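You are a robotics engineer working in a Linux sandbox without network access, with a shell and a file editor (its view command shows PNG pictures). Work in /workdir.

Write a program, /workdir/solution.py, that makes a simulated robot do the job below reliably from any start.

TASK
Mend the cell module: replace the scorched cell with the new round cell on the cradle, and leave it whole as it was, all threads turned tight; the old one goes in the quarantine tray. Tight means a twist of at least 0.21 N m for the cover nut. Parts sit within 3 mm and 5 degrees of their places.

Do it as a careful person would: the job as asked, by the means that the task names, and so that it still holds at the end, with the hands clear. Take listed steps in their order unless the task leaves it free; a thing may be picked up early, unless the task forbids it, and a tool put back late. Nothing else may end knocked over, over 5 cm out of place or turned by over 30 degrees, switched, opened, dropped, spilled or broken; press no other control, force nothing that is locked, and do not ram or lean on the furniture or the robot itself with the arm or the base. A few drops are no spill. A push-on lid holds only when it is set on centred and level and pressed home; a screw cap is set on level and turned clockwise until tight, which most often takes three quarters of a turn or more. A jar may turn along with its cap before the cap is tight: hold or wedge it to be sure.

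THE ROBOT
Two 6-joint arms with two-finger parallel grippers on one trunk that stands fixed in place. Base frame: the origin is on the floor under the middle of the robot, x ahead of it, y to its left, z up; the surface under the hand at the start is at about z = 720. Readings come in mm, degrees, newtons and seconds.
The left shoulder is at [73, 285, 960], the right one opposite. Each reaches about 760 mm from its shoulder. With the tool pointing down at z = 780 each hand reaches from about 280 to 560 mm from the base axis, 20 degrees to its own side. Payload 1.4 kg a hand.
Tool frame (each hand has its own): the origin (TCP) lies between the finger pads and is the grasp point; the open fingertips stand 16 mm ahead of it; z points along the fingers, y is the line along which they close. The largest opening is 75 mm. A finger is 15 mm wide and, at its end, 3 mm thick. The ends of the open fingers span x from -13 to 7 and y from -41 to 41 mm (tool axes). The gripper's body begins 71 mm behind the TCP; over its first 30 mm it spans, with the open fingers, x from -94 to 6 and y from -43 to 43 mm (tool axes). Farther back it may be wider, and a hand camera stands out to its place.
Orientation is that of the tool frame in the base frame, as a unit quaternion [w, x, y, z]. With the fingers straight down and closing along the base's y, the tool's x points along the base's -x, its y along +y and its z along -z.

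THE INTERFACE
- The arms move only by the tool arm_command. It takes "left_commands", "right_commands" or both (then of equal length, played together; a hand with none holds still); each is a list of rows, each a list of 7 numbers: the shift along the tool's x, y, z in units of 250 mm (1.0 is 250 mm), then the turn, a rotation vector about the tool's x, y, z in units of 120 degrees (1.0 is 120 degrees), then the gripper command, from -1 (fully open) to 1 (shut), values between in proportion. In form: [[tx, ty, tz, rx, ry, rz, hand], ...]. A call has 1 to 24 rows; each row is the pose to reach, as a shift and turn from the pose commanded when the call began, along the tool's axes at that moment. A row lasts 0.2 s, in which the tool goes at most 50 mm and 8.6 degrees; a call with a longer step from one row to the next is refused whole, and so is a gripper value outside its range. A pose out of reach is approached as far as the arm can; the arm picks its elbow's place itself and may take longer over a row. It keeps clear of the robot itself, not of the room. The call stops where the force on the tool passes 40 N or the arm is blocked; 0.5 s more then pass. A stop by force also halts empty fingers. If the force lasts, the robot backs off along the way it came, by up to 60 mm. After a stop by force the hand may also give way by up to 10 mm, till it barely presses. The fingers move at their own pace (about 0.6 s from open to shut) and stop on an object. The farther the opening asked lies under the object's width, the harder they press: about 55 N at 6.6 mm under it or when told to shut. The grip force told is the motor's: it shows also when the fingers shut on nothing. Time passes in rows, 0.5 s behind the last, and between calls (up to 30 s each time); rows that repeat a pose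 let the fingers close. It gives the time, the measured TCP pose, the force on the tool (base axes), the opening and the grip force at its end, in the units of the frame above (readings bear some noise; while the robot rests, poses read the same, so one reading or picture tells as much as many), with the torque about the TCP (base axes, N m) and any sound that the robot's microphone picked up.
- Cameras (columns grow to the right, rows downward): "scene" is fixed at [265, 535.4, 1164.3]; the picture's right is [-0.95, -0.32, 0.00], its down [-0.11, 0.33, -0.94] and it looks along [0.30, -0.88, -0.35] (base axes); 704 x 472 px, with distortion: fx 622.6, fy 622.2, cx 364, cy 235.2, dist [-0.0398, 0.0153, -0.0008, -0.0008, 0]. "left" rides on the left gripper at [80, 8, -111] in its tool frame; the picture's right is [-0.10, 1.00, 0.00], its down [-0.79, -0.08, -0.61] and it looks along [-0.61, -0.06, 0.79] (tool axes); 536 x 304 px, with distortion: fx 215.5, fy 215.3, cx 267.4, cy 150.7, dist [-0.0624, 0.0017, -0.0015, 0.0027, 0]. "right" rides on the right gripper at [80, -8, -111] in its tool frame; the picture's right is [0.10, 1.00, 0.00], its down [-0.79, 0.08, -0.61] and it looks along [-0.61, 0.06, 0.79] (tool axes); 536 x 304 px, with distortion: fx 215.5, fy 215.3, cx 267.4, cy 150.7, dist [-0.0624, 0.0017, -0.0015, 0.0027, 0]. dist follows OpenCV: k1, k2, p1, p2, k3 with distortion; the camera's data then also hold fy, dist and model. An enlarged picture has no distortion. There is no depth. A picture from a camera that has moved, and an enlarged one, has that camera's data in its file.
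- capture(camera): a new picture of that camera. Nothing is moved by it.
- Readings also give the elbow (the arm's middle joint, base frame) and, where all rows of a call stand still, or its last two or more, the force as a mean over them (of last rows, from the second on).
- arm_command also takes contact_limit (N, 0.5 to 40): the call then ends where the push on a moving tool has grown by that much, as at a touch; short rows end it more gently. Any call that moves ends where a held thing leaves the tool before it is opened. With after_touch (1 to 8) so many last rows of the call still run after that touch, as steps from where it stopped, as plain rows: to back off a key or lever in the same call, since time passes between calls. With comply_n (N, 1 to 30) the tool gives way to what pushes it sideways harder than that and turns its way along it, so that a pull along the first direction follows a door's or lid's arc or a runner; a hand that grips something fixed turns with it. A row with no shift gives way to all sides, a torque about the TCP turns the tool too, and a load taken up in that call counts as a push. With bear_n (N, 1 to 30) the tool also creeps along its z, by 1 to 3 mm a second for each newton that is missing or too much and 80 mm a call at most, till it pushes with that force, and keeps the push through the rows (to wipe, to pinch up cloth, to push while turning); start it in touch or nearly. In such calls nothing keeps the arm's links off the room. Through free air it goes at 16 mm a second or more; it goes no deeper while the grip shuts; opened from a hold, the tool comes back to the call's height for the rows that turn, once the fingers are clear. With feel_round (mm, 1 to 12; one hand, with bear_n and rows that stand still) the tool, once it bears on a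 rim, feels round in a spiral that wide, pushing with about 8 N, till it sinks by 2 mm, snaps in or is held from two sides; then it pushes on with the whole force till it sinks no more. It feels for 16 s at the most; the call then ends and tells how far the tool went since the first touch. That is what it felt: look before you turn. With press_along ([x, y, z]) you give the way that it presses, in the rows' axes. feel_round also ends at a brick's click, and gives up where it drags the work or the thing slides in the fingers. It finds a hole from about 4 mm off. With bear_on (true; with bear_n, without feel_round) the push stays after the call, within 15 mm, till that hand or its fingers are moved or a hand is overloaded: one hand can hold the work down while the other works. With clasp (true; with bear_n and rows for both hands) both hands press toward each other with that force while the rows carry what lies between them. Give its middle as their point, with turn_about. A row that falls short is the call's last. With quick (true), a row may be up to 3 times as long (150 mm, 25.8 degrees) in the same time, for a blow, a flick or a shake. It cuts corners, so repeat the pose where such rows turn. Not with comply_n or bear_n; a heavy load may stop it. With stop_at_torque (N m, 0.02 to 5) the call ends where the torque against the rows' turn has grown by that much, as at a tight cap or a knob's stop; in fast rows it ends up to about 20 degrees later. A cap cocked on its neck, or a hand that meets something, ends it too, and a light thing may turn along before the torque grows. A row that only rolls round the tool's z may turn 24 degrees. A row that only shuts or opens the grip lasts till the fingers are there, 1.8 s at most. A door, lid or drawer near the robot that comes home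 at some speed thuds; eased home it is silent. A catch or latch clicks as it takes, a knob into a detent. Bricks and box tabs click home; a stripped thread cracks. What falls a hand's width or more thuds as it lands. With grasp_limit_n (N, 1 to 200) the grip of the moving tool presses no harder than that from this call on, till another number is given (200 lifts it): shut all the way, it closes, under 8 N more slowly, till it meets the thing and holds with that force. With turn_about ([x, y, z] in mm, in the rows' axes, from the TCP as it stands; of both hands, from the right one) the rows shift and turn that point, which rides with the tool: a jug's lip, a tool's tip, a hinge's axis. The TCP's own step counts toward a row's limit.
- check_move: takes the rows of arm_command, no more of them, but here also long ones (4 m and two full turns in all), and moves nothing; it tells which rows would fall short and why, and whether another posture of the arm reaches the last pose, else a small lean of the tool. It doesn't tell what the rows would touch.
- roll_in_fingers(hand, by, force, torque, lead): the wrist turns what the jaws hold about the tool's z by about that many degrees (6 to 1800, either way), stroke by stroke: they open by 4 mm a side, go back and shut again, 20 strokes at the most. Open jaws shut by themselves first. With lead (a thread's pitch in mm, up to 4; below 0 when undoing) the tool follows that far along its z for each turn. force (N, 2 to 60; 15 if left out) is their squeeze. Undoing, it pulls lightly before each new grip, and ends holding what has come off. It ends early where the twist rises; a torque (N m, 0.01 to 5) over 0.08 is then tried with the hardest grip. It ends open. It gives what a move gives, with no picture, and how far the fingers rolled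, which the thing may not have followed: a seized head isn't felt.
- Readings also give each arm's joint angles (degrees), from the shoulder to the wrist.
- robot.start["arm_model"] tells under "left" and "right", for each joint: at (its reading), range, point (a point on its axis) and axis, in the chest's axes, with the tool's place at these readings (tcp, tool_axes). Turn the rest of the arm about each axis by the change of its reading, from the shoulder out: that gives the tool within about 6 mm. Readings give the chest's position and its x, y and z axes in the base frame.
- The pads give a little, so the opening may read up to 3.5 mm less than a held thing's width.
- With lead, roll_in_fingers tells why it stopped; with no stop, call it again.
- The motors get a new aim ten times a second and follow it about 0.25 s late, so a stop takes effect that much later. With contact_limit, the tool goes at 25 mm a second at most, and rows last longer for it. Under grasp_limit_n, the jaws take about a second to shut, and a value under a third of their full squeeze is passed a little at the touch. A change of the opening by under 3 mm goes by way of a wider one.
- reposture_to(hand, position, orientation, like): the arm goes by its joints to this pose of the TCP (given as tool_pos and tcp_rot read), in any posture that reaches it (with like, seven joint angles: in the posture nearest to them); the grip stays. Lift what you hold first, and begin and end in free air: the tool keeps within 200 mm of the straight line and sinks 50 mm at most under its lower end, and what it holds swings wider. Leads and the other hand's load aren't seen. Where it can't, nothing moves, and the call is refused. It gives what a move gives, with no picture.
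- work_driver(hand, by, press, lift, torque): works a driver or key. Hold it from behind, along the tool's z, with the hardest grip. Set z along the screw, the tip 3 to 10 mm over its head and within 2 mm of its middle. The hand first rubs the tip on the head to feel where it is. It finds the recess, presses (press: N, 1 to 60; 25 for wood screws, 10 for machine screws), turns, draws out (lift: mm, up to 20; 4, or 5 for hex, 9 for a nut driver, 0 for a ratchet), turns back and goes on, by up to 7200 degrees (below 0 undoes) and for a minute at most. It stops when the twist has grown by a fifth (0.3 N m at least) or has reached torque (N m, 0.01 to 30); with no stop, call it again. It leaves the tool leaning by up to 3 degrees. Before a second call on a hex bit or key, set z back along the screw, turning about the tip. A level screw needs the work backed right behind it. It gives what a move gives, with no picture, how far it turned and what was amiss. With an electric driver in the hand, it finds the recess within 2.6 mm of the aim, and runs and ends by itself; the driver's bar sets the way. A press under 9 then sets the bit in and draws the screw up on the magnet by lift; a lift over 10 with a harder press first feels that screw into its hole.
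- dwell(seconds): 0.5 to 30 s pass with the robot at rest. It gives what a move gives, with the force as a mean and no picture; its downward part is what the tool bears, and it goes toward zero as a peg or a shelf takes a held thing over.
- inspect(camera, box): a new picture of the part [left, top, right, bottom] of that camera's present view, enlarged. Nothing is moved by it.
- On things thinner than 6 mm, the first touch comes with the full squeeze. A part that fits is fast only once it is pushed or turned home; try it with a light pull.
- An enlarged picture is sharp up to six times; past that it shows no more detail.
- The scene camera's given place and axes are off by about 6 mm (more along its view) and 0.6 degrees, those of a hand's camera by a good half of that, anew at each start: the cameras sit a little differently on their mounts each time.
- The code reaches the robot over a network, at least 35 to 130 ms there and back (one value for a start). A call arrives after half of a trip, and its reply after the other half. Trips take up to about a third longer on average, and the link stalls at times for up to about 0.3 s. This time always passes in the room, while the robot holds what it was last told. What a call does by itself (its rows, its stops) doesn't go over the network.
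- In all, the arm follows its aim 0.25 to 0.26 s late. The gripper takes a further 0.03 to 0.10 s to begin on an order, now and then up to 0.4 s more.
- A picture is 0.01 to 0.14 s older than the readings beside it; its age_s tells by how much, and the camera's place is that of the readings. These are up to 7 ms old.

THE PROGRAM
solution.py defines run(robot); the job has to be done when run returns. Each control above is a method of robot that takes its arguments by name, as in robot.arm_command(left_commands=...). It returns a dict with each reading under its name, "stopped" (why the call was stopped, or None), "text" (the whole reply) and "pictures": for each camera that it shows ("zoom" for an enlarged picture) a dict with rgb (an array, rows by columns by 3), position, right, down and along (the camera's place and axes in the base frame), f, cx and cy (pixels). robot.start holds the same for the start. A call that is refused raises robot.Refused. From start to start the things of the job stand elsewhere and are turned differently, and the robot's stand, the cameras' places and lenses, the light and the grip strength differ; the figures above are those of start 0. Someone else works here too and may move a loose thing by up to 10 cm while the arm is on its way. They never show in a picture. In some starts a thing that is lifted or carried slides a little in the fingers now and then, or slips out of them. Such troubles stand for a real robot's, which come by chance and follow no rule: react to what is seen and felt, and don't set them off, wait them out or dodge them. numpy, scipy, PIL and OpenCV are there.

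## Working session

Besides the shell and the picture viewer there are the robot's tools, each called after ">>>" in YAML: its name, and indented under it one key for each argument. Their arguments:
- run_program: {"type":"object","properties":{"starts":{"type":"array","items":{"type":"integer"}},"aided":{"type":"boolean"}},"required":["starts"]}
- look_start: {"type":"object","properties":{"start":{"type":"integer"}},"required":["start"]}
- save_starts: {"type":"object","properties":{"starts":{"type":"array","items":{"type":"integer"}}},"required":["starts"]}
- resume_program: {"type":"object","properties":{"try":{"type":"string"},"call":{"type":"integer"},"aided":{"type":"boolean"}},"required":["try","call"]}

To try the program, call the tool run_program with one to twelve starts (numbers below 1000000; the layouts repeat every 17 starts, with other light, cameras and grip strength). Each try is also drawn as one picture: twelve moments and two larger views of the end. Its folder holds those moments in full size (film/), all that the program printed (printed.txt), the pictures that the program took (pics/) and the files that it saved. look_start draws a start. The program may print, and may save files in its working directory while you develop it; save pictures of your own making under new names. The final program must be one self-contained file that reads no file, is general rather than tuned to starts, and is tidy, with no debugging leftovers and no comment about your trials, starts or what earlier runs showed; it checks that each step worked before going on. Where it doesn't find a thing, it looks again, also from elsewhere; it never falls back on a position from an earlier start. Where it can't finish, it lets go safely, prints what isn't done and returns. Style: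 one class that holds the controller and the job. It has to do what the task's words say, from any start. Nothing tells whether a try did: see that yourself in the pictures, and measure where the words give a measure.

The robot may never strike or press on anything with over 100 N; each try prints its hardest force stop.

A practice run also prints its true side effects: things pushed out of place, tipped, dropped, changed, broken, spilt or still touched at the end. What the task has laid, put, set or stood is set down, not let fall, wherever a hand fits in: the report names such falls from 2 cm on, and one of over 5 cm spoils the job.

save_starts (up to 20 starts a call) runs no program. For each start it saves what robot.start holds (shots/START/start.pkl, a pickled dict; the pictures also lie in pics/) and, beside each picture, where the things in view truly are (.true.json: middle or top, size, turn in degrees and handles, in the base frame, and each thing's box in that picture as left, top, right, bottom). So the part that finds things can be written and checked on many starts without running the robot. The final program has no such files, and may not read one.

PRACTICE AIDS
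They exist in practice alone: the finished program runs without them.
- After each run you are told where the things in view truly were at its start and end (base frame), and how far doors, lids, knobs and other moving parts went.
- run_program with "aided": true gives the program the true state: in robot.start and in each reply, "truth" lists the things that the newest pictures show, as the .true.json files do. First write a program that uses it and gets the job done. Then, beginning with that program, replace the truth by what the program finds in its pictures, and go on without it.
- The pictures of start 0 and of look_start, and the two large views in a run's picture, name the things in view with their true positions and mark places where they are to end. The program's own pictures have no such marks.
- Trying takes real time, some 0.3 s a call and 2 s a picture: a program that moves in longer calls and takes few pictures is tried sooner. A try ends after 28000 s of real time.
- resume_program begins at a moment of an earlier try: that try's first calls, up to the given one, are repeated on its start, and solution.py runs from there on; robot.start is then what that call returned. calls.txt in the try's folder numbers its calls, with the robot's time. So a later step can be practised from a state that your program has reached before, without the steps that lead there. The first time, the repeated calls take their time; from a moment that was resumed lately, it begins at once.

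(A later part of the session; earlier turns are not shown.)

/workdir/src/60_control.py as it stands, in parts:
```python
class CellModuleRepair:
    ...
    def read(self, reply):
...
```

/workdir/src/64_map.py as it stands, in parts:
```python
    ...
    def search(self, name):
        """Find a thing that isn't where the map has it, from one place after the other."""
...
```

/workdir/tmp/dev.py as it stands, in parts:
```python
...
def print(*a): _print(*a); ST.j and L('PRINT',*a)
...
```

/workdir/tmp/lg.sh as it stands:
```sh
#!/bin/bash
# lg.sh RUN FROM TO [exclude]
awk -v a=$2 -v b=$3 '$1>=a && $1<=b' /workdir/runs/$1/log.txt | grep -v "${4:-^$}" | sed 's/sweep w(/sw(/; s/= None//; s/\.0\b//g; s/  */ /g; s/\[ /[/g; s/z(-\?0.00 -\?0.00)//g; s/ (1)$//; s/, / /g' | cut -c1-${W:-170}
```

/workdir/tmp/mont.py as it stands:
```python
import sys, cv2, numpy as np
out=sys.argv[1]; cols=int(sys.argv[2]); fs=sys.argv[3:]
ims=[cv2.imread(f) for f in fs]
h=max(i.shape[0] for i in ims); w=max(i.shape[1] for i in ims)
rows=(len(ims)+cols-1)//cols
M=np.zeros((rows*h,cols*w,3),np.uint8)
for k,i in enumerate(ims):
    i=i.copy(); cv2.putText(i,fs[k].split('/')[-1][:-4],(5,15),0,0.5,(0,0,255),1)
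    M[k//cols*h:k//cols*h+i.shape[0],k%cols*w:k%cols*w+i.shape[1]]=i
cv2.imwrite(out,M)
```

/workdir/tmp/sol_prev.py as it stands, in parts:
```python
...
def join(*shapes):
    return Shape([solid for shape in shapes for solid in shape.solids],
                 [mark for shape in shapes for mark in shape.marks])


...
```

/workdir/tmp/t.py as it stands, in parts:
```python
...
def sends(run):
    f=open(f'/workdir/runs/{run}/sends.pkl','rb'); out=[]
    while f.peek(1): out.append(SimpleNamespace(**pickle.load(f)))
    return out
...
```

```bash
cd /workdir; cat src/40_kin.py; cat tmp/dev.py
```

```text
# ---------------------------------------------------------------- the arms and hands

JOINT_LOW = np.array([-148, -88, 14, -88, 2, -118.0])
JOINT_HIGH = np.array([173, 118, 175, 88, 178, 118.0])
UPPER_ARM, FOREARM, FOREARM_BEND = 264.0, float(np.hypot(245, 60)), heading((245, 60))
# How far each joint trails its aim by friction, either way and per N m of load, and how far its link trails the motor by play.
FRICTION_LAG = np.array([[0.42, 0.25, 0.7, 0.5, 0.6, 0.65], [0.42, 0.2, 1.0, 0.5, 0.6, 0.65]])
LOAD_LAG = np.array([0, 0.1, 0, 0.55, 0, 0])
PLAY = np.array([0.24, 0.05, 0.03, 0.03, 0.11, 0.09])
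LEAST_STEP = np.array([0.2, 0.25, 0.12, 0.06, 0.06, 0.1])
STIFFNESS = np.array([75, 75, 75, 10, 10, 10.0])
USUAL_ERRORS = np.r_[np.zeros(6), 0.05, 0.05, 0.4, PLAY]
WRIST_FRICTION = 0.12
OPENING = 75.0


def hinge(axis, degrees, then):
    """A stack of poses: a turn about one axis, then a shift."""
    first, second = (axis + 1) % 3, (axis + 2) % 3
    pose = np.tile(np.eye(4), np.shape(degrees) + (1, 1))
    cos, sin = np.cos(np.radians(degrees)), np.sin(np.radians(degrees))
    pose[..., first, first], pose[..., first, second] = cos, -sin
    pose[..., second, first], pose[..., second, second] = sin, cos
    return pose @ shift(*then)


def links(arm, joints):
    """Frames at the shoulder, elbow, wrist, the hand's root and the tool, for one set of joint angles or many."""
    angle = np.moveaxis(np.asarray(joints, float), -1, 0)
    shoulder = shift(*arm.root) @ hinge(2, -arm.side * angle[0], (20, 0, 0))
    elbow = shoulder @ hinge(1, angle[1], (0, 0, UPPER_ARM))
    wrist = elbow @ hinge(1, angle[2] - 90, (245, 0, 60))
    hand = wrist @ hinge(1, angle[3] - 90, (0, 0, -74))
    tool = hand @ hinge(0, arm.side * (angle[4] - 90), (0, 0, 0)) @ hinge(2, arm.side * angle[5], (-44, 0, -166.3))
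    return shoulder, elbow, wrist, hand, tool @ np.diag([-1.0, 1, -1, 1])


def forward(arm, joints):
    return links(arm, joints)[-1]


def inverse(arm, pose):
    """Joint angles for one tool pose or many; nan where it is out of reach."""
    x, z = pose[..., :3, 0], pose[..., :3, 2]
    hand = pose[..., :3, 3] - 166.3 * z - 44 * x - arm.root
    out = unit(hand * (1, 1, 0))
    side = np.cross(Z, out)
    pitch = np.arctan2((z * out).sum(-1), -z[..., 2])
    lower = np.sin(pitch)[..., None] * out - np.cos(pitch)[..., None] * Z
    wrist = hand - 74 * lower
    reach, height = (wrist * out).sum(-1) - 20, wrist[..., 2]
    with np.errstate(invalid="ignore"):
        bend = np.arccos((reach ** 2 + height ** 2 - UPPER_ARM ** 2 - FOREARM ** 2) / (2 * UPPER_ARM * FOREARM))
    lift = np.arctan2(reach, height) - np.arctan2(FOREARM * np.sin(bend), UPPER_ARM + FOREARM * np.cos(bend))
    elbow = bend + np.radians(FOREARM_BEND)
    back = np.cross(side, lower)
    roll = np.arctan2((np.cross(back, x) * z).sum(-1), (back * x).sum(-1))
    swing = np.arcsin(np.clip((z * side).sum(-1), -1, 1))
    return np.degrees(np.stack([-arm.side * np.arctan2(out[..., 1], out[..., 0]), lift, elbow,
                                np.pi - pitch - lift - elbow, np.pi / 2 + arm.side * swing, -arm.side * roll], -1))


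def leeway(joints):
    """Degrees to the nearest joint limit, the stretched elbow counting as a limit; below zero if out of reach."""
    room = np.minimum(joints - JOINT_LOW, JOINT_HIGH - joints) - (0, 0, 10, 0, 0, 0)
    return np.nan_to_num(room.min(-1), nan=-99.0)


def spare_reach(joints):
    """The leeway as about the millimetres that the tool could go on, which are few once the elbow is nearly stretched."""
    return np.minimum(1.2 * leeway(joints), ((np.nan_to_num(joints[..., 2]) - JOINT_LOW[2]) ** 2 - 100) / 70)


def gravity_load(arm, joints):
    """Rough torque of the arm's own weight on the shoulder, elbow and wrist (N m)."""
    shoulder, elbow, wrist, _, tool = links(arm, joints)
    weights = ((elbow[..., :3, 3], 15.0), (wrist[..., :3, 3], 10.0), (carry(tool, (-44, 0, -130)), 10.0))
    return np.stack([sum(weight * ((place - joint[..., :3, 3]) * shoulder[..., :3, 0]).sum(-1)
                         for place, weight in weights[first:]) / 1000
                     for first, joint in enumerate((shoulder, elbow, wrist))], -1)


def joint_errors(arm, joints, play=0.0, terms=None):
    """How far the links stand from the read joint angles: zero errors, sag under weight, and play."""
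    terms = arm.terms if terms is None else terms
    sag = np.zeros(np.shape(joints))
    sag[..., 1:4] = terms[6:9] * gravity_load(arm, np.nan_to_num(joints))
    return terms[:6] + sag - play * terms[9:15]


def solve(arm, pose):
    """The joint readings at which the tool truly has this pose."""
    joints = inverse(arm, pose)
    return joints - joint_errors(arm, joints - arm.terms[:6])


def pointing_down(place, yaw, lean=0.0):
    """A tool pose with the camera behind the fingers as seen along yaw, and the fingers leaning that way."""
    return frame(turn(yaw * Z) @ turn(-lean * Y) @ np.diag([-1.0, 1, -1]), place)


def finger_outline(gap):
    """The edges of the two fingers that the hand's camera sees against the background."""
    lines = (((5.6, 3.5, 13.6), (5.6, 7.67, -9.2), -Y), ((5.5, 8.75, -12.6), (5.5, 17.5, -32.7), -Y),
             ((3.7, 0.2, 16.2), (-4.8, 0.2, 16.3), Y), ((-8.26, 0.22, 13.8), (-17.7, 0.22, 3.8), Y),
             ((5.7, 0.8, 15.6), (5.7, 2.4, 15.6), -Z))
    return Shape([], [(line_rows((start + Y * gap / 2) * mirror, (end + Y * gap / 2) * mirror, inward * mirror, ANY, 1.0),
                       unit(X - Z)) for start, end, inward in lines for mirror in ((1, 1, 1), (1, -1, 1))])


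def hand_hulls(gap):
    """Corners of convex pieces that together cover the hand as its camera sees it."""
    tip = [(6.5, -1, 17.5), (6.5, 4.5, 17.5), (-6, -1, 17.5), (-6, 4.5, 17.5), (6.5, 9.5, -11), (6.5, -1, -11),
           (-36, -1, -9), (-36, 9.5, -9)]
    root = tip[4:] + [(x, y, z) for x in (6.5, -98) for y in (-1, 29) for z in (-51, -71)]
    body = [(x, y, z) for x in (7, -96) for y in (-48, 48) for z in (-60, -105)]
    return [(np.array(part) + Y * gap / 2) * (1, side, 1) for part in (tip, root) for side in (1, -1)] + [np.array(body)]


def hand_shape(gap):
    """Boxes in the tool's axes that cover the hand as another camera sees it."""
    steps = ((-8, 17, 4), (-18, 11, 6), (-27, 2, 8), (-38, -7, 12), (-60, -16, 19), (-98, -36, 28))
    fingers = [Box((back, low, -71), (6, low + thick, tip)) for back, tip, thick in steps for low in (gap / 2, -gap / 2 - thick)]
    return Shape(fingers + [Box((-96, -46, -105), (7, 46, -66)), Box((0, -20, -137), (103, 20, -103)), Drum(-44, 0, 36, -240, -100)])


def hand_balls(gap):
    """Balls (x, y, z, radius) in the tool's axes that fill the fingers, the hand and its camera."""
    finger = [(x, 1.7, 14.6, 1.7) for x in (4, 0, -4)] + [(x, 2.3, 8, 2.3) for x in (3.3, -4, -11)]
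    finger += [(x, 3, 0, 3) for x in (2.6, -8, -19)] + [(x, 4.2, -11, 4.2) for x in (1.5, -10, -21, -32)]
    finger += [(x, 7, -25, 7) for x in (-1, -15, -30, -45)] + [(x, 9, -40, 9) for x in (-3, -20, -40, -60)]
    finger += [(x, 11, -60, 11) for x in (-5, -25, -45, -65, -86)]
    finger = np.array(finger) + (0, gap / 2, 0, 0)
    body = [(x, y, -79, 15) for x in (-8, -32, -56, -81) for y in (-30, 0, 30)] + [(-84, 0, -103, 14)]
    body += [(-44, 0, z, 31) for z in (-110, -140, -170, -200)]
    camera = [(x, 0, -124, 10) for x in (0, 20, 40, 60)] + [(86, y, -120, 17) for y in (-7, 7)]
    return np.vstack([finger, finger * (1, -1, 1, 1), body, camera])


def arm_balls(arm, joints):
    """Centres and radii of balls that fill the forearm and the wrist."""
    _, elbow, wrist, hand, _ = links(arm, joints)
    forearm = carry(wrist, [(-share * 245, 0, -share ** 3 * 60) for share in np.linspace(0, 1, 6)])
    motor = carry(hand, [(45, 0, 0), (45, 0, 40)])
    return np.concatenate([forearm, motor], -2), np.array([46.0] * 6 + [40.0] * 2)


import pickle, time
np.set_printoptions(precision=2,suppress=True,linewidth=170)
def draw(view,fits,name=None,k=1):
    im=cv2.resize(np.clip(view.rgb*170/np.percentile(view.rgb,95),0,255).astype('u1')[:,:,::-1],None,fx=k,fy=k,interpolation=cv2.INTER_CUBIC)
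    for fit in (fits if isinstance(fits,list) else [fits]):
      if fit is not None and fit.count:
        for u,h in zip(project(view,carry(inv(view.pose)@fit.pose,fit.points)),fit.hits):
            cv2.circle(im,tuple(int(round(a)) for a in (u+.5)*k-.5),1 if k>1 else 0,(0,255,0) if h else (0,0,255),-1)
    if name: cv2.imwrite(name,im)
    return im
def tr(T,*names):
    for t in T or []:
        if any(n in t['name'] for n in names): print('   T',t['name'],t.get('centre'),t.get('yaw'),t.get('tilt'))
def truth_things(T):
    out={}
    for t in T or []:
        if 'centre' in t: out.setdefault(t['name'],[]).append(t)
    return out
def save_state(j,name='state.pkl'):
    d={k:v for k,v in vars(j).items() if k not in('robot','fit_result','last')}
    def cv(o):
        if isinstance(o,SimpleNamespace): return ('NS',{k:cv(v) for k,v in vars(o).items() if k not in('rgb','fits')})
        if isinstance(o,(Box,Drum,Shape)): return ('NT',type(o).__name__,[cv(v) for v in o])
        if isinstance(o,list): return ('L',[cv(v) for v in o])
        if isinstance(o,tuple): return ('T',[cv(v) for v in o])
        if isinstance(o,dict): return ('D',{k:cv(v) for k,v in o.items()})
        return ('V',o)
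    pickle.dump(cv(d),open(name,'wb'))
def load_state(robot,name):
    def cv(o):
        t=o[0]
        if t=='NS': return SimpleNamespace(**{k:cv(v) for k,v in o[1].items()})
        if t=='NT': return globals()[o[1]](*[cv(v) for v in o[2]])
        if t=='L': return [cv(v) for v in o[1]]
        if t=='T': return tuple(cv(v) for v in o[1])
        if t=='D': return {k:cv(v) for k,v in o[1].items()}
        return o[1]
    j=CellModuleRepair.__new__(CellModuleRepair); j.drag={}; vars(j).update(cv(pickle.load(open(name,'rb')))); j.robot=robot
    if not hasattr(j,'pocket'): j.pocket=(j.seat,j.seated) if hasattr(j,'seat') else None
    return j
def say(j,arm,tag,M=None):
    T=j.tool(arm); P=T if M is None else inv(M)@T
    print(tag,'p',P[:3,3].round(1),'yaw %.1f'%heading(-P[:3,0]),'z',P[:2,2].round(3),'F',arm.force.round(1),'M',arm.moment,'gap',arm.gap,arm.squeeze)
def brief(r): print('   >',' | '.join(l for l in r['text'].split('\n') if not l.startswith(('left_','right_','chest','time_s','truth')))[:600])
def quick_cal(j,arm,M,n=7):
    j.find_mount(arm)
    pts=carry(M,[(x,y,z) for x in np.linspace(-110,110,9) for y in (-27,27) for z in (104,)])
    C=j.viewpoints(arm,pts,1500)
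    w=np.array([3,1.5,1,1,1.5,.6]); ch=[C[0]]
    while len(ch)<n: ch.append(C[np.argmax(np.min([np.linalg.norm((C-c)*w,axis=1) for c in ch],0))])
    while ch:
        k=int(np.argmin([np.linalg.norm((c-arm.joints)*w) for c in ch])); q=ch.pop(k)
        j.travel(arm,q); v=j.snap(arm,carry(M,corners(WHOLE)),20 if len(arm.sightings)<3 else 6)
        G=[g if g[:3,0]@M[:3,0]>0 else g@spin(Z*180) for g in lid_guesses(v,824,M[:2,3],190)]
        fits=[fit_edges(v,WHOLE,g,(5,5,8,4,4,3),4,pivot=(0,0,104)) for g in G]
        if not fits: print('none'); continue
        f=max(fits,key=lambda f:f.count)
        if f.support>.7:
            arm.sightings.append((v,inv(v.pose)@f.pose,np.array([.4,.4,.4,.12,.1,.1])))
            M=j.calibrate(M); j.things['module'].pose=M
    print('cal',arm.terms,j.fit_result.cost)
    return M
VIEWS=[]
def keep(v,tag,**k):
    d=dict(vars(v)); d['rgb']=np.round(v.rgb).astype('u1'); VIEWS.append((tag,d,k)); pickle.dump(VIEWS,open('views.pkl','wb')); return v

import traceback, functools, os, re
LOGF=open('log.txt','w',buffering=1)
ST=SimpleNamespace(calls=0,truth={},depth=0,pics=0,j=None,texts={})
_print=print
def L(*a): _print('%d %.0fs'%(ST.calls,ST.j.now if hasattr(ST.j,'now') else 0),' '*ST.depth,*a,file=LOGF)
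def fmt(v):
    if isinstance(v,np.ndarray) and v.shape==(4,4): return '<%.1f %.1f %.1f h%.1f z(%.2f %.2f)>'%(*v[:3,3],heading(v[:3,0]),*v[:2,2])
    if isinstance(v,Grasp): return 'G(%.0f w%.0f)'%(np.degrees(np.arctan2(v.pose[0,2],v.pose[2,2])),v.width)
    if isinstance(v,SimpleNamespace):
        if hasattr(v,'side'): return v.name[0].upper()
        if hasattr(v,'legs'): return 'plan %s %s %s final %s legs %d'%(fmt(v.arm),fmt(v.grasp),fmt(v.end),v.final,len(v.legs))
        if hasattr(v,'rise'): return 'w(%s %.0f %.0f..%.0f r%.2f)'%(fmt(v.arm),between(v.grasp.pose[:3,2],-Z),getattr(v,'low',0),getattr(v,'high',0),v.rise)
        if hasattr(v,'support'): return 'fit(%.2f %d %s)'%(v.support,v.count,fmt(v.pose))
        return 'ns'
    if isinstance(v,(float,np.floating)): return '%.1f'%v
    if isinstance(v,tuple): return '('+' '.join(fmt(x) for x in v if not(isinstance(x,np.ndarray) and x.ndim==1))+')'
    if isinstance(v,list) : return '[%d]'%len(v)
    if callable(v): return ''
    return str(v)[:40]
def wrap_method(name,after=None,enter=False):
    f=getattr(CellModuleRepair,name)
    @functools.wraps(f)
    def g(self,*a,**k):
        ST.j=self
        if enter: L(name+'>',*map(fmt,a)); ST.depth+=1
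        c=ST.calls
        try: r=f(self,*a,**k)
        finally: ST.depth-=enter
        x=after(self,r,*a,**k) if after else ''
        if x is not None and (not enter or r is not None or x): L(name,*([] if enter else [fmt(v) for v in a if not(isinstance(v,np.ndarray))]),'=',fmt(r),x,'(%d)'%(ST.calls-c))
        return r
    setattr(CellModuleRepair,name,g)
_call=CellModuleRepair.call
def call(self,control,**k):
    ST.calls+=1; ST.j=self
    try: r=_call(self,control,**k)
    except self.robot.Refused as e: ST.calls-=1; L('REFUSED',control,e); raise
    self.now=r.get('time_s',getattr(self,'now',0))
    if r.get('truth'): ST.truth=truth_things(r['truth'])
    for n in ('module base','quarantine tray','cradle','leaflet'):
        for t in ST.truth.get(n,[]):
            v=np.r_[t['centre'],t['yaw'],t['tilt']]; old=ST.__dict__.setdefault('was',{}).setdefault(n,v)
            if np.abs(v-old).max()>2.5: L('MOVED',n,old,'->',v); ST.was[n]=v
    if r.get('stopped'): L('STOPPED',r['stopped'])
    for l in r['text'].split('\n'):
        if l and not l.startswith(('left_','right_','chest','time_s','truth')) and 'allow a turn' not in l and 'of its own' not in l:
            key=re.sub(r'[-0-9.]+','#',l)[:70]; n=ST.texts[key]=ST.texts.get(key,0)+1
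            if l!='taken' and (n<3 or any(w in l for w in ('sound','heard','thud','click','crack','commanded','short'))): L('TEXT',l[:300])
    return r
CellModuleRepair.call=call
_fit=fit_edges
def fit_edges(view,*a,**k):
    f=_fit(view,*a,**k); view.__dict__.setdefault('fits',[]).append(f); ST.view=view; return f
def shot(j,tag):
    v=ST.view; f=max(v.fits,key=lambda f:f.count*f.support); v.fits=[]
    draw(v,f,'v%03d_%s.jpg'%(ST.calls,tag.replace(' ','_'))); del v.fits
    keep(v,'%d %s'%(ST.calls,tag),pose=f.pose); return '[%.2f %d]'%(f.support,f.count)
def keep(v,tag,**k):
    d=dict(vars(v)); d['rgb']=np.round(v.rgb).astype('u1')
    with open('views.pkl','ab') as f: pickle.dump([(tag,d,k)],f)
    return v
TN={'module':'module base','lid':'module cover','tray':'quarantine tray','new cell':'round cell','old cell':'scorched cell','left nut':'cover nut','right nut':'cover nut'}
def true_of(name,p):
    T=ST.truth.get(TN[name])
    if not T: return ''
    t=min(T,key=lambda t:norm(np.array(t['centre'])-p)); return 'T%s y%s t%s'%(t['centre'],t['yaw'],t['tilt'])
wrap_method('examine',lambda j,r,arm,name,*a:shot(j,name)+' '+true_of(name,carry(j.things[name].pose,kind_of(name).middle)))
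def _held(j,r,arm):
    G=arm.held.grasp; p=carry(j.tool(arm)@G,kind_of(arm.held.name).middle)
    return shot(j,'held')+' mid%s ax%s gap %.1f model%s %s'%(carry(G,kind_of(arm.held.name).middle).round(1),G[:3,2].round(2),arm.gap,p.round(1),true_of(arm.held.name,p))
wrap_method('check_hold',_held)
wrap_method('settle',lambda j,r,arm,pose,point=(0,0,0),**k:'err%s %s'%((carry(j.tool(arm),point)-carry(pose,point)).round(1),angles(j.tool(arm)[:3,:3]@pose[:3,:3].T).round(1)))
wrap_method('lower',lambda j,r,arm,pose,*a:'err%s F%s'%(((j.tool(arm)@arm.held.grasp)[:3,3]-pose[:3,3]).round(1),arm.force))
wrap_method('close',lambda j,r,arm,*a:'gap %.1f %.0f'%(arm.gap,arm.squeeze))
for n in ('plan','strokes','comes_off','find_mount'): wrap_method(n)
def _sw(j,r,work,*a,**k):
    P=j.tool(work.arm)@inv(work.grasp.pose); t=ST.truth.get('module base',[{}])[0]
    n=min(ST.truth.get('cover nut',[{'centre':[0,0,0],'yaw':0}]),key=lambda t:norm(np.array(t['centre'])-work.foot))
    return 'err%s J3 %.0f F%s Mz %.2f M%s y%s N%s y%s'%((P[:3,3]-work.foot-Z*work.rise).round(1),work.arm.joints[2],work.arm.force.round(0),work.arm.moment[2],t.get('centre'),t.get('yaw'),n['centre'],n['yaw'])
wrap_method('sweep',_sw); 
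wrap_method('glance',lambda j,r,arm,name:shot(j,'place')+' '+true_of(name,carry(j.where(name),kind_of(name).middle)))
wrap_method('confirm',lambda j,r,name,*a:j.things[name].place+fmt(j.where(name)))
wrap_method('follow',lambda j,r,arm,*a,**k:'%s F%s'%(fmt(j.tool(arm)@arm.held.grasp),arm.force.round(0)) if traceback.extract_stack()[-3].name=='ease_down' else None)
wrap_method('slide',lambda j,r,arm,pose,*a,**k:'err%s F%s'%((j.tool(arm)[:3,3]-pose[:3,3]).round(1),arm.force.round(0)) if traceback.extract_stack()[-4].name=='comes_off' else None)
for n in ('take','hover','set_down','release','search','mate','line_up','put_aside','map_table','recover','start_nut','tighten','look_over_module','lay_aside'): wrap_method(n,enter=True)
def _cmp(j,r,arm,viewer):
    v=ST.view; n=len(v.fits)//2; best=lambda fs:max(fs,key=lambda f:f.count*f.support); a,b=best(v.fits[:n]),best(v.fits[n:]); del v.fits
    name=arm.held.name; P=j.tool(arm)@arm.held.grasp; M=j.things['module'].pose; ft=foot_of(name,P)
    draw(v,[a,b],'v%03d_cmp.jpg'%ST.calls); keep(v,'%d cmp'%ST.calls,name=name,part=P,module=M,tool=j.tool(arm),gap=arm.gap,worker=arm.name,base=a.pose,held=b.pose)
    ray=carry(inv(M),v.pose[:3,3])-carry(inv(M)@P,ft); S=inv(a.pose)@b.pose; B=inv(M)@P
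    return 'eye%s base[%.2f %d] part[%.2f %d] seen%s believed%s rot%s'%(ray.round(0),a.support,a.count,b.support,b.count,carry(S,ft).round(1),carry(B,ft).round(1),angles(S[:3,:3]@B[:3,:3].T).round(1))
def _quiet(f):
    return lambda j,r,*a,**k:f(j,r,*a,**k)
wrap_method('compare',_cmp); wrap_method('ease_down'); wrap_method('anchor')
TRIES=3
def print(*a): _print(*a); ST.j and L('PRINT',*a)
def stages(robot,state=None,last=99):
    if state:
        j=load_state(robot,state); ST.calls=j.calls; first=j.stage
    else: j=CellModuleRepair(robot); first=0
    ST.j=j
    for k,(what,step) in enumerate(j.steps()):
        if first<=k<=last:
            j.stage=k; j.calls=ST.calls; save_state(j,'s%d.pkl'%k); L('=====',k,what)
            try: ok=j.persist(what,step,TRIES)
            except Exception as e: L(traceback.format_exc()); ok=False; print(repr(e))
            if not ok: print('FAILED stage',k,'from call',j.calls,'at',ST.calls); return None
    if k<=last: j.withdraw()
    j.stage=min(k,last)+1; j.calls=ST.calls; save_state(j,'s%d.pkl'%j.stage); print('done to',j.stage,'call',ST.calls,'t',j.now); return j
_send=CellModuleRepair.send
def send(self,arm,aims,opening=None,**k):
    d=dict(arm=arm.name,before=arm.joints.copy(),aim0=arm.aim.copy(),aims=np.array(aims),held=arm.held and arm.held.name,gap=arm.gap,k=k,by=[f.name for f in traceback.extract_stack()[-6:-1] if f.name!='g'],lag=arm.lag.copy())
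    r=_send(self,arm,aims,opening,**k); d.update(after=arm.joints.copy(),call=ST.calls,F=arm.force,M=arm.moment,gap1=arm.gap,t=self.now)
    with open('sends.pkl','ab') as f: pickle.dump(d,f)
    return r
CellModuleRepair.send=send
FAULTS=[]   # (method, name, rise)
def slip(j,arm,rise):
    if rise: j.move(arm,shift(z=rise)@j.tool(arm),5)
    j.grip(arm,arm.gap+8); j.call('dwell',seconds=1); arm.held.width=99; L('DROPPED',arm.held.name,[(n,[(t['centre'],t['yaw'],t['tilt']) for t in T]) for n,T in ST.truth.items() if n in('contact bridge',)])
    raise Trouble('test drop')
def faulty(method):
    f=getattr(CellModuleRepair,method)
    def g(self,arm,*a,**k):
        r=f(self,arm,*a,**k)
        if FAULTS and FAULTS[0][0]==method and arm.held and FAULTS[0][1]==arm.held.name: slip(self,arm,FAULTS.pop(0)[2])
        return r
    setattr(CellModuleRepair,method,g)
for n in('hold','line_up'): faulty(n)
```

```bash
cd /workdir; cat > tmp/lid.py <<'E'
import sys,re,glob
for r in sys.argv[1:]:
  for d in sorted(glob.glob('runs/%s*'%r)):
    try: L=open(d+'/log.txt').read().split('===== 7')[1].split('===== 8')[0].split('\n')
    except Exception: continue
    g=[re.search(r'plan (\w) (G\S+)',l).groups() for l in L if 'plan lid' in l and 'final' in l]
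    out=[];tg=None
    for l in L:
        m=re.search(r'line_up = <(\S+) (\S+) (\S+)',l)
        if m: tg=[float(x) for x in m.groups()]; out.append('\n     ['+'%.0f %.0f'%tuple(tg[:2])+']')
        m=re.search(r'follow . = True <(\S+) (\S+) (\S+)',l)
        if m:
            p=[float(x)-t for x,t in zip(m.groups(),tg)]; out.append('%.0f'%p[2])
        if 'lower' in l and tg: out.append('L'+l.split('=')[1].split()[0])
    print(d[5:],g[0],' '.join(out).replace('\n     ','',1))
E
python3 tmp/lid.py 04 051 | cut -c1-150 | grep -v "^ " | tail -50
```

```text
040_start21 ('R', 'G(175') [478 -192] 34 29 28 21 14 7 2 L0.1
040_start23 ('L', 'G(175') [554 214] 43 
040_start24 ('L', 'G(-180') [542 181] 31 30 30 19 12 5 -1 L-0.4
040_start25 ('L', 'G(170') [503 60] 32 24 16 8 -0 L-1.2
041_start20 ('R', 'G(-180') [486 -119] 32 30 20 12 5 0 L0.3
041_start22 ('L', 'G(155') [493 -26] 38 
041_start26 ('R', 'G(-180') [479 -42] 35 27 17 5 1 L-0.6
041_start27 ('R', 'G(-175') [511 -215] 35 29 23 19 12 8 1 L0.2
041_start28 ('L', 'G(180') [496 116] 32 29 21 13 7 2 L0.5
041_start29 ('L', 'G(175') [473 55] 34 30 31 28 28 17 11 4 0 L0.4
041_start30 ('L', 'G(175') [487 72] 31 20 15 10 1 L-0.3
042_start32 ('L', 'G(165') [492 48] 35 30 28 21 14 8 2 L-0.4
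042_start33 ('L', 'G(175') [443 135] 34 30 29 20 13 6 1 L0.1
042_start34 ('R', 'G(-155') [478 -225] 36 30 30 30 19 13 8 1 L-0.2
042_start35 ('R', 'G(-180') [529 -120] 32 29 24 15 10 3 L0.7
042_start36 ('R', 'G(-175') [520 -340] 30 23 15 6 1 L0.5
042_start38 ('R', 'G(-165') [488 -193] 37 34 33 33 23 18 17 16 16 5 L4.1
042_start40 ('L', 'G(-180') [549 219] 33 32 32 31 32 33 31 14 7 2 L2.1
042_start41 ('L', 'G(-175') [537 156] 40 
042_start42 ('L', 'G(165') [510 61] 40 
042_start49 ('L', 'G(165') [492 50] 32 29 28 18 10 3 L-0.2
042_start50 ('L', 'G(175') [443 136] 39 
051_start55 ('R', 'G(175') [484 -192] 33 30 20 15 9 3 L0.1
051_start56 ('R', 'G(-160') [496 -24] 38 38 36 28 29 29 28 28 
051_start57 ('L', 'G(-180') [552 212] 34 23 16 4 L1.8
051_start58 ('L', 'G(-175') [542 150] 35 29 22 16 11 6 2 L0.5
051_start59 ('L', 'G(165') [510 60] 35 30 29 30 19 11 5 0 L-0.2
051_start60 ('R', 'G(-170') [478 -41] 30 23 16 10 4 L0.6
051_start61 ('R', 'G(-175') [510 -217] 34 30 30 20 13 5 1 L0.2
051_start62 ('L', 'G(175') [492 115] 33 24 16 8 1 L-0.2
051_start63 ('L', 'G(175') [475 54] 34 27 22 16 9 3 L-0.4
051_start64 ('L', 'G(170') [487 72] 33 26 18 11 3 L-0.0
051_start65 ('R', 'G(-160') [454 -28] 37 31 30 28 17 12 7 2 L-0.4
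051_start66 ('L', 'G(165') [496 50] 35 33 27 21 15 10 3 L1.2
```

```bash
cd /workdir; W=190 tmp/lg.sh 051_start56 696 760; ls runs/051_start56/*.jpg | sed 's/.*\///' | awk -F_ '{n=substr($1,2)+0; if(n>=320&&n<=400) printf "%s ",$0}'
```

```text
696 1507s check_hold R = True [0.98 209] mid[-4.6 0.1 3.6] ax[-0.38 0. -0.92] gap 53.7 model[495.3 -24.2 859. ] T[490 -26 864] y-94 t1
696 1507s PRINT Trouble with putting the lid back: the lid does not go home
696 1507s recover>
697 1508s anchor L
699 1510s anchor R
699 1510s put_aside> R
699 1510s hover> R <350 -25 648 h-93.6 >
701 1514s check_hold R = True [1.00 213] mid[-4.7 -0.3 3.5] ax[-0.38 0. -0.92] gap 53.7 model[350.9 -26.1 769.2] T[346 -30 774] y-94 t1
701 1514s hover = <350 -25 648 h-93.6 > (2)
701 1514s set_down> R <350 -25 648 h-93.6 >
702 1516s settle R = True err[0. -1.7 2.3] [-0.1 -0.1 -0.2] (0)
705 1520s lower R = -0.1 err[1.9 2.2 -0. ] F[-0.8 -3.5 5.2] (3)
705 1520s release> R
710 1525s examine R lid = <351.5 -23.4 647.7 h-93.7 z(0.00 -0.01)> [1.00 248] T[347 -28 742] y-94 t0
710 1525s look_over_module>
712 1529s examine R module = <482.7 -35.4 720.3 h-94.3 z(0.01 -0.00)> [0.95 486] T[478 -37 776] y-95 t0
713 1529s glance R new cell = (<484.3 -17.7 766 h85.7 z(-0.01 0.01)> 1.4) [0.99 94] T[480 -18 765] y105 t180
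713 1529s confirm new cell R module<484.7 -16.8 765 h85.7 >
713 1529s plan lid [1] [20] = plan R G(-165 w54) <483.3 -35.5 720 h-94.3 > final True legs 1 (0)
713 1529s take> R lid G(-165 w54)
716 1535s examine R lid = <351.3 -23.4 648 h-93.6 z(0.00 -0.01)> [1.00 244] T[347 -28 742] y-94 t0
720 1540s settle R = True err[0.8 0.8 -0.4] [0. -0.1 -0.1] (3)
722 1542s settle R = True err[-0.3 -0.5 0. ] [-0.1 0.2 -0.1]
723 1543s close R lid G(-165 w54) gap 53.7 58
727 1548s check_hold R = True [1.00 190] mid[-4.4 -0.2 3.1] ax[-0.26 0. -0.97] gap 53.7 model[353.4 -23.7 768.2] T[348 -27 772] y-94 t0
727 1548s take = True (14)
727 1548s hover> R <483.3 -35.5 720 h-94.3 > [-109.69 8.23 6. ]
729 1550s check_hold R = True [1.00 189] mid[-4.5 -0.3 2.9] ax[-0.25 0. -0.97] gap 53.7 model[372.2 -27.6 862.5] T[366 -30 866] y-95 t1
729 1550s hover = <483.3 -35.5 720 h-94.3 > (2)
730 1550s examine R module = <482.5 -32.4 719.9 h-94.5 z(0.01 -0.01)> [0.95 460] T[478 -37 776] y-95 t0
730 1550s mate> R <0 0 0 h0 > 40
730 1550s line_up> R <0 0 0 h0 > 40 0
733 1561s compare R L = (<-0.6 -0.7 50.4 h0.1 z(-0.01 -0.00)>) eye[-16. -281. 372.] base[0.94 437] part[0.86 154] seen[-1.2 -1. 122.4] believed[0.8 -1.5 121.5] rot[0.4 -0.4 -0.3]
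736 1571s compare R L = (<-3.8 -0.3 50.1 h-0.2 z(-0.01 0.00)>) eye[-328. 5. 228.] base[0.82 102] part[0.94 233] seen[-4.7 -0.3 122.1] believed[0.6 -0.8 121.7] rot[0.1 -0.6 -0.5]
741 1581s settle R = True err[-0.4 -0.2 -1.2] [-0.5 -0.4 -0. ] (3)
741 1581s line_up = <482 -34.1 720.9 h-94.1 z(0.00 -0.01)> (11)
742 1582s follow R = True <482.1 -32.4 755.6 h-94.1 z(-0.00 -0.01)> F[1. 2. -0.]
743 1583s follow R = True <482.5 -32.6 749.8 h-94 z(-0.00 -0.01)> F[0. 1. -1.]
744 1585s follow R = True <482 -32.4 744 h-94.1 z(0.00 -0.01)> F[1. 2. 1.]
745 1586s follow R = True <481.6 -32.8 736.9 h-94.1 z(0.00 -0.01)> F[5. 2. 2.]
746 1588s follow R = True <481.5 -32.6 729.7 h-94 z(0.00 -0.01)> F[0. 0. -0.]
747 1589s follow R = True <482.9 -32.1 724.8 h-94 z(-0.00 -0.01)> F[2. -0. 0.]
750 1593s lower R = -1 err[1.2 -0.2 -1. ] F[-1.4 0.4 2.4] (3)
750 1593s ease_down R 40 = True (9)
750 1593s release> R
755 1598s examine R module = <482.4 -33.6 719.4 h-94 z(0.01 -0.01)> [1.00 242] T[478 -37 776] y-95 t0
756 1598s glance R lid = (<482.3 -33.5 719.5 h-94 z(0.01 -0.01)> 0.6) [1.00 243] T[478 -37 814] y-94 t0
756 1598s confirm lid R module<483 -34.3 720 h-94 >
756 1598s ===== 8 putting the left nut back
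756 1598s strokes left nut = w(L 8 0. r6.00) (0)
756 1598s start_nut> w(L 8 0. r6.00)
756 1598s plan left nut [1] [5] = plan L G(172 w27) <489.6 59.4 830 h0 > final True legs 1 (0)
756 1598s take> L left nut G(172 w27)
760 1609s examine L left nut = <321.4 176.1 721.1 h-0 > [0.99 69] T[318 174 729] y148 t0
v320_place.jpg v323_lid.jpg v331_held.jpg v333_held.jpg v334_module.jpg v337_cmp.jpg v340_cmp.jpg v359_held.jpg v363_cmp.jpg v366_cmp.jpg v392_held.jpg v396_cmp.jpg v399_cmp.jpg 
```

```bash
cd /workdir; cat tmp/t.py; cat > tmp/s1.py <<'E'
import sys; sys.path.insert(0,'tmp')
from t import *
np.set_printoptions(precision=2,suppress=True,linewidth=200)
S=sends(sys.argv[1])
for d in S:
    if int(sys.argv[2])<=d['call']<=int(sys.argv[3]):
        print(d['call'],d['arm'][0],d['by'][-1][:6],len(d['aims']),'q',d['after'].round(0),'moved',(d['after']-d['before']),'aim-q',d['aims'][-1]-d['after'])
print(S[-1]['lag'])
E
python3 tmp/s1.py 051_start56 341 357
```

```text
import sys; sys.path.insert(0,'/workdir')
from solution import *
import json,glob,pickle
np.set_printoptions(precision=2,suppress=True,linewidth=170)
def load(f):
    d=json.load(open(f[:-4]+'.json')); d['rgb']=cv2.imread(f)[:,:,::-1]; return d
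if __name__=='__main__':
  fs=sorted(glob.glob('/workdir/runs/011_start2/pics/*zoom*.png'))
  ims=[]
  for f in fs[7:9]:
    d=load(f); print({k:v for k,v in d.items() if k!='rgb'})
    v=make_view(d); rgb,shown,grid=plan_view(v,824,(521,-350),190)
    print(len(lid_guesses(v,824,(521,-350),190)))
    ims.append(rgb*shown[...,None])
  cv2.imwrite('/workdir/tmp/m.png',np.hstack(ims)[:,:,::-1])
def views(path,*tags):
    out=[]
    f=open(path,'rb'); all_=[]
    while f.peek(1): all_+=pickle.load(f)
    for tag,d,k in all_:
        if not tags or any(t in tag for t in tags):
            v=SimpleNamespace(**d); v.rgb=v.rgb.astype('f4'); v.tag=tag; v.k=k; out.append(v)
    return out
def sends(run):
    f=open(f'/workdir/runs/{run}/sends.pkl','rb'); out=[]
    while f.peek(1): out.append(SimpleNamespace(**pickle.load(f)))
    return out
def state(name):
    def cv(o):
        t=o[0]
        if t=='NS': return SimpleNamespace(**{k:cv(v) for k,v in o[1].items()})
        if t=='NT': return globals()[o[1]](*[cv(v) for v in o[2]])
        if t=='L': return [cv(v) for v in o[1]]
        if t=='T': return tuple(cv(v) for v in o[1])
        if t=='D': return {k:cv(v) for k,v in o[1].items()}
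        return o[1]
    j=CellModuleRepair.__new__(CellModuleRepair); vars(j).update(cv(pickle.load(open('/workdir/runs/'+name+'.pkl','rb')))); return jTraceback (most recent call last):
  File "/workdir/tmp/s1.py", line 6, in <module>
    if int(sys.argv[2])<=d['call']<=int(sys.argv[3]):
                         ~^^^^^^^^
TypeError: 'types.SimpleNamespace' object is not subscriptable
```

```bash
cd /workdir; sed -i 's/^S=sends(sys.argv\[1\])/S=[vars(d) for d in sends(sys.argv[1])]/' tmp/s1.py; python3 tmp/s1.py 051_start56 341 357; python3 tmp/s1.py 051_start56 738 750
```

```text
341 l follow 18 q [-21. -13. 107.  65.  77. -30.] moved [ -71.2  -17.2   -9.    32.   -40.3 -103.5] aim-q [-0.65 -0.59 -1.34  0.73 -0.95 -0.74]
342 r follow 5 q [ 30.  54.  48.  66.  74. -51.] moved [-0.1 -0.1  1.6 -1.2 -0.5 -0.9] aim-q [-0.52  0.81  0.38 -0.84 -0.99 -0.62]
343 r settle 2 q [ 30.  54.  49.  66.  74. -51.] moved [-0.2  0.   0.6 -0.1  0.   0.1] aim-q [-0.45  0.92 -0.22  0.47 -0.27 -0.09]
344 r settle 2 q [ 30.  54.  49.  66.  74. -51.] moved [ 0.1  0.   0.1 -0.1  0.4  0. ] aim-q [-0.1   0.95 -0.06 -0.35  0.53  0.01]
345 r settle 2 q [ 30.  54.  49.  66.  74. -51.] moved [0. 0. 0. 0. 0. 0.] aim-q [ 0.    1.08  0.05 -0.45  0.63  0.01]
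346 r settle 2 q [ 30.  54.  49.  66.  74. -51.] moved [0.  0.2 0.  0.  0.  0. ] aim-q [ 0.    1.16 -0.75 -0.45  0.8   0.01]
347 r settle 2 q [ 30.  54.  49.  65.  75. -51.] moved [ 0.   0.2  0.3 -0.1  0.4  0. ] aim-q [ 0.    1.03 -0.09 -0.33  0.53  0.01]
348 r settle 2 q [ 30.  54.  49.  65.  74. -51.] moved [ 0.1  0.   0.  -0.1 -0.6  0. ] aim-q [-0.1   1.09 -0.75 -0.3  -1.1   0.01]
349 r settle 2 q [ 30.  54.  49.  65.  75. -51.] moved [0.  0.1 0.  0.  0.5 0. ] aim-q [ 0.    1.16 -0.75 -0.41  0.62  0.02]
350 r follow 4 q [ 30.  54.  51.  63.  74. -51.] moved [-0.2  0.   1.5 -2.  -0.7 -0.1] aim-q [-0.19  0.38  0.48 -1.11 -0.99 -0.31]
351 r follow 16 q [ 30.  53.  52.  62.  74. -50.] moved [ 0.2 -0.9  1.6 -1.1 -0.1  0.3] aim-q [-0.11 -1.25 -0.33 -0.87 -0.11  0.4 ]
352 r follow 16 q [ 30.  54.  52.  62.  74. -50.] moved [-0.1  0.5 -0.3 -0.4  0.   0. ] aim-q [-0.03  0.52 -0.93 -0.32  0.13 -0.92]
353 r follow 16 q [ 30.  54.  54.  61.  74. -51.] moved [ 0.1 -0.1  1.6 -1.1  0.2 -0.3] aim-q [-0.15  1.08 -2.14  0.37 -0.92 -0.62]
354 r follow 4 q [ 30.  54.  53.  60.  74. -51.] moved [-0.1  0.3 -0.5 -0.3  0.   0.1] aim-q [-0.29  0.86  0.49 -0.9  -0.46  0.03]
355 r follow 16 q [ 30.  54.  54.  60.  74. -51.] moved [ 0.1 -0.1  0.2 -0.4  0.  -0.1] aim-q [ 0.16 -1.91  1.11 -1.47 -0.24  0.7 ]
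356 r follow 16 q [ 30.  53.  55.  59.  74. -50.] moved [ 0.  -0.6  1.3 -0.9  0.2  0.2] aim-q [-0.52  1.77 -1.52 -0.05  0.24  0.5 ]
357 r follow 16 q [ 31.  54.  54.  59.  74. -50.] moved [ 0.2  0.2 -0.3  0.2  0.   0.8] aim-q [ 0.16  0.32  0.83 -1.34 -0.62 -1.62]
[[0.4  0.2  0.81 0.56 0.68 0.52]
 [0.57 0.51 1.25 0.45 0.75 0.69]]
738 r follow 3 q [ 31.  53.  54.  66.  79. -49.] moved [-0.1 -0.9  2.7 -1.6 -0.2 -0.1] aim-q [-0.31 -2.75 -0.49 -0.76 -1.07 -0.73]
739 r settle 2 q [ 32.  53.  54.  65.  79. -49.] moved [ 0.1  0.   0.5 -0.9  0.8  0. ] aim-q [-0.1  -1.28 -1.2  -0.14  0.49  0.03]
740 r settle 2 q [ 32.  53.  54.  65.  79. -49.] moved [ 0.1  0.  -0.1  0.1 -0.2  0. ] aim-q [-0.1  -1.28 -1.84  0.37 -0.93  0.02]
741 r settle 2 q [ 32.  53.  54.  65.  79. -49.] moved [ 0.   0.  -0.1  0.  -0.3  0. ] aim-q [ 0.   -1.28 -1.95  0.47 -0.86  0.02]
742 r follow 4 q [ 31.  53.  56.  63.  78. -49.] moved [-0.2  0.1  1.7 -2.  -0.6 -0.1] aim-q [-0.4   0.65 -0.33 -0.42 -0.77 -0.39]
743 r follow 4 q [ 32.  54.  57.  62.  78. -49.] moved [ 0.1  0.4  0.6 -0.9  0.1  0. ] aim-q [-0.16  0.47  0.09 -0.77  0.17  0.05]
744 r follow 4 q [ 31.  54.  57.  61.  78. -49.] moved [-0.1  0.8  0.  -0.4  0.   0.1] aim-q [-0.31 -0.08  0.98 -1.5  -0.37 -0.05]
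745 r follow 4 q [ 31.  54.  58.  60.  78. -49.] moved [ 0.  -0.1  1.5 -1.6 -0.1 -0.1] aim-q [-0.06  0.09  0.31 -0.99 -0.27 -0.39]
746 r follow 4 q [ 31.  55.  60.  58.  78. -49.] moved [-0.1  0.2  1.5 -1.7 -0.3 -0.1] aim-q [ 0.04  0.46 -0.25 -0.6   0.57  0.15]
747 r follow 4 q [ 32.  55.  60.  57.  78. -49.] moved [ 0.2  0.5  0.3 -1.   0.5  0.1] aim-q [ 0.14  0.39  0.33 -0.9   0.67  0.48]
748 r follow 3 q [ 31.  55.  60.  57.  78. -49.] moved [-0.3  0.3  0.   0.  -0.4  0. ] aim-q [-0.11  0.07  0.31 -0.87 -0.57  0.05]
749 r follow 3 q [ 32.  55.  60.  56.  79. -49.] moved [ 0.4 -0.1  0.6 -0.7  0.6  0. ] aim-q [ 0.25  0.3   0.17 -0.87  0.47  0.05]
750 r follow 4 q [ 31.  55.  60.  56.  78. -49.] moved [-0.3  0.1  0.   0.  -0.2  0. ] aim-q [-0.3   0.59  0.6  -1.57 -0.97  0.05]
[[0.4  0.2  0.81 0.56 0.68 0.52]
 [0.57 0.51 1.25 0.45 0.75 0.69]]
```

```bash
cd /workdir; cat src/30_parts.py; sed -n 1,75p src/54_kinds.py; cd runs/051_start56; python3 ../../tmp/mont.py /workdir/tmp/m.png 3 v331_held.jpg v337_cmp.jpg v340_cmp.jpg v392_held.jpg v533_held.jpg v568_cmp.jpg
```

```text
# ---------------------------------------------------------------- the parts

TABLE = 720.0
TRUNK = Shape([Box((-200, -400, 0), (165, 400, 900))])

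# The module's parts share one frame: its origin lies on the table under the middle, x runs along the row of cells.
STUDS = (-94.0, 94.0)
POCKETS = (-56.25, -18.75, 18.75, 56.25)
POCKET_FLOOR, POCKET_RIM, LID_BOTTOM, LID_TOP, STUD_TOP = 10.0, 26.0, 72.0, 104.0, 112.0
BASE = Shape([Box((-110, -27, POCKET_FLOOR), (110, 27, POCKET_RIM), LIGHT), Box((-110, -36, 2), (110, 36, POCKET_FLOOR), DARK),
              Box((-100, -27, 0), (100, 27, 2))] + [Drum(x, 0, 3, POCKET_RIM, STUD_TOP) for x in STUDS])
SLOT_PITCH = 10.0
SLOTS = [(line_rows(start, end, inward, DARK, 8), Z) for x in np.arange(-6, 7) * SLOT_PITCH for side in (1, -1)
         for start, end, inward in (((x + 1.6 * side, -17, 104.2), (x + 1.6 * side, 17, 104.2), -side * X),
                                    ((x - 1, 18 * side, 104.2), (x + 1, 18 * side, 104.2), -side * Y))]
# The lid is the cover on the comb, with the links between them; they are handled as one.
COVER = Shape([Box((-110, -27, 84), (110, 27, LID_TOP), LIGHT)], SLOTS)
COMB = Shape([Box((-110, -27, LID_BOTTOM), (110, 27, 84), DARK)])
LID = join(COVER, COMB)

# A nut's origin is the middle of its foot.
NUT_HEIGHT, PITCH, THREAD = 18.0, 1.0, 6.0
TIGHT = 0.21
NUT = Shape([Drum(0, 0, 13.65, 5, NUT_HEIGHT, ANY), Drum(0, 0, 7.9, 0, 5, ANY, (True, False))],
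            [disc_mark((0, 0, NUT_HEIGHT), 3.6, DARK), disc_mark((0, 0, 0), 3, DARK, -Z), disc_mark((0, 0, 0), 7.9, ANY, -Z)])

# A cell's origin is its middle, z points to its red end.
CELL = Shape([Drum(0, 0, 15.9, -33.8, 33.8, ANY), Drum(0, 0, 6, -35, 35)],
             [band_mark((0, 0, 13), 16, RED), band_mark((0, 0, -17), 16, LIGHT),
              disc_mark((0, 0, -35), 8.5, ANY, -Z), disc_mark((0, 0, 35), 6.5, ANY)])
CRADLE_AXIS = 21.0
CRADLE = Shape([Box((-30, -26, 0), (30, 26, 5))]
               + [Box((x - 4, y - 5, 5), (x + 4, y + 5, 12.5)) for x in (-22, 22) for y in (-18, 18)])

TRAY_FLOOR = 4.0
TRAY_OUTLINE = Shape([Box((-65, -50, 0), (65, 50, 35), YELLOW)])
TRAY = Shape([Box((-65, -50, 0), (65, 50, TRAY_FLOOR))] + [Box((x - 2, -50, 0), (x + 2, 50, 35)) for x in (-63, 63)]
             + [Box((-65, y - 2, 0), (65, y + 2, 35)) for y in (-48, 48)])

# The instruction board's origin is the middle of its lower edge; z runs up its face, which leans back.
BOARD_LEAN = 29.0
BOARD_FACE = Shape([Box((-210, 0, 0), (210, 2, 297), LIGHT)])
BOARD = Shape([Box((-213, -3, -60), (213, 120, 300))])


def cell_in_pocket(x, red_up):
    """The part of a seated cell that stands out of its pocket."""
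    return Shape([Drum(x, 0, 15.9, POCKET_RIM, 78.8, ANY, (False, True))],
                 [disc_mark((x, 0, 80), 6.5 if red_up else 8.5, ANY)])


def pocket_rim(x):
    return Shape([], [disc_mark((x, 0, POCKET_RIM), 16.75, DARK)])


def nut_on_stud(x, rise=0.0):
    return Shape([Drum(x, 0, 13.65, LID_TOP + rise + 5, LID_TOP + rise + NUT_HEIGHT)])


WHOLE = join(BASE, LID, *(cell_in_pocket(x, True) for x in POCKETS), *map(nut_on_stud, STUDS))


# ---------------------------------------------------------------- what is handled, and how

# look is the shape whose edges are fitted; spread is the doubt of a guess.
Kind = namedtuple("Kind", "look body middle spread weight balls", defaults=[0.0, ()])
# pose is the tool's in the part's axes; the fingers come with this opening and close on this width.
Grasp = namedtuple("Grasp", "pose width opening cost", defaults=[0.0])
KINDS = {"module": Kind(None, BASE, (0, 0, 80), (5, 5, 6, 2, 2, 3)),
         "tray": Kind(TRAY_OUTLINE, TRAY, (0, 0, 20), (12, 12, 6, 1, 1, 10)),
         "lid": Kind(LID, LID, (0, 0, 90), (5, 5, 6, 2, 2, 3), 3.6,
                     [(x, y, 88, 16) for x in np.linspace(-96, 96, 9) for y in (-13, 13)]),
         "nut": Kind(NUT, NUT, (0, 0, 11), (5, 5, 3, 0.7, 0.7, 0.01), 0.1, [(0, 0, 11, 14), (0, 0, 7, 7)]),
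         "cell": Kind(CELL, CELL, (0, 0, 0), (6, 6, 6, 2, 2, 0.01), 1.2, [(0, 0, z, 17) for z in (-20, 0, 20)])}
NUTS = dict(zip(("left nut", "right nut"), STUDS))
PAINT = {"old cell": "brown", "new cell": "green"}
SPINS = np.array([spin(Z * angle) for angle in range(0, 360, 10)])


def kind_of(name):
    return KINDS[name.split()[-1]]


def spins_of(name):
    """The turns about its own axis that leave a part as it was."""
    return SPINS[:1] if name == "lid" else SPINS


def foot_of(name, pose):
    """The middle of the lower end of a part that stands in this pose, in its own axes."""
    return Z * (LID_BOTTOM if name == "lid" else -35 * np.sign(pose[2, 2]) if name in PAINT else 0)


def pinch(height, slant, depth=8.0):
    """The tool's pose in a part's axes: it grips the z axis at this height, its own z turned away from it by slant."""
    return shift(z=height) @ spin(Y * slant) @ shift(2.5, 0, -depth)


def from_above(tips, lean):
    """A pinch from above that leans the camera down and has the fingertips at this height."""
    return pinch(tips + 8.3 * np.cos(np.radians(lean)) + 8.1 * abs(np.sin(np.radians(lean))), 180 - lean)


def nut_grasp(lean):
    return Grasp(from_above(6.5, lean), 27.3, 42.0)


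def nut_grasps():
    return [nut_grasp(lean) for lean in (5, 20, 35, 50)]


def righting_grasps():
    """Grasps with which a nut that has toppled can be turned over, a quarter turn at a time."""
    poses = [from_above(6.5, lean) for lean in (-32, 5, 25, 46, 60, -46)] + [pinch(11.5, slant) for slant in (70, 90, 110, -70, -90, -110)]
    poses += [shift(z=NUT_HEIGHT) @ spin(Y * 180) @ from_above(4, lean) for lean in (-30, 5, 25, 45)]
    return [Grasp(pose, 27.3, 42.0) for pose in poses]


def cell_grasps():
    """Grasps over either end, slanted ones on the side, and the one from end to end."""
    grasps = [Grasp(spin(X * quarter) @ pinch(0, 0), 70.0, OPENING, 10.0) for quarter in (90, -90)]
    for end, way in ((0, -1), (180, 1)):
        for slant in (-30, -20, -10, 0, 10, 20, 30):
            grasps.append(Grasp(pinch(way * 23 * np.cos(np.radians(slant)), end + slant), 32.0, 46.0, abs(slant) / 5))
        for slant in (-62, -55, -48, -40, 40, 48, 55, 62, 75, 90, 105):
            grasps += [Grasp(pinch(way * share * np.cos(np.radians(slant)), end + slant, 10), 32.0, 44.0, 6.0) for share in (5, 18)]
    return grasps


def lid_grasps():
    """Grasps that take cover and comb together."""
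    return [Grasp(spin(Z * half) @ from_above(LID_BOTTOM + 2.5, lean), 54.0, OPENING, abs(lean) / 4)
            for half in (0, 180) for lean in range(-15, 31, 5)]
```

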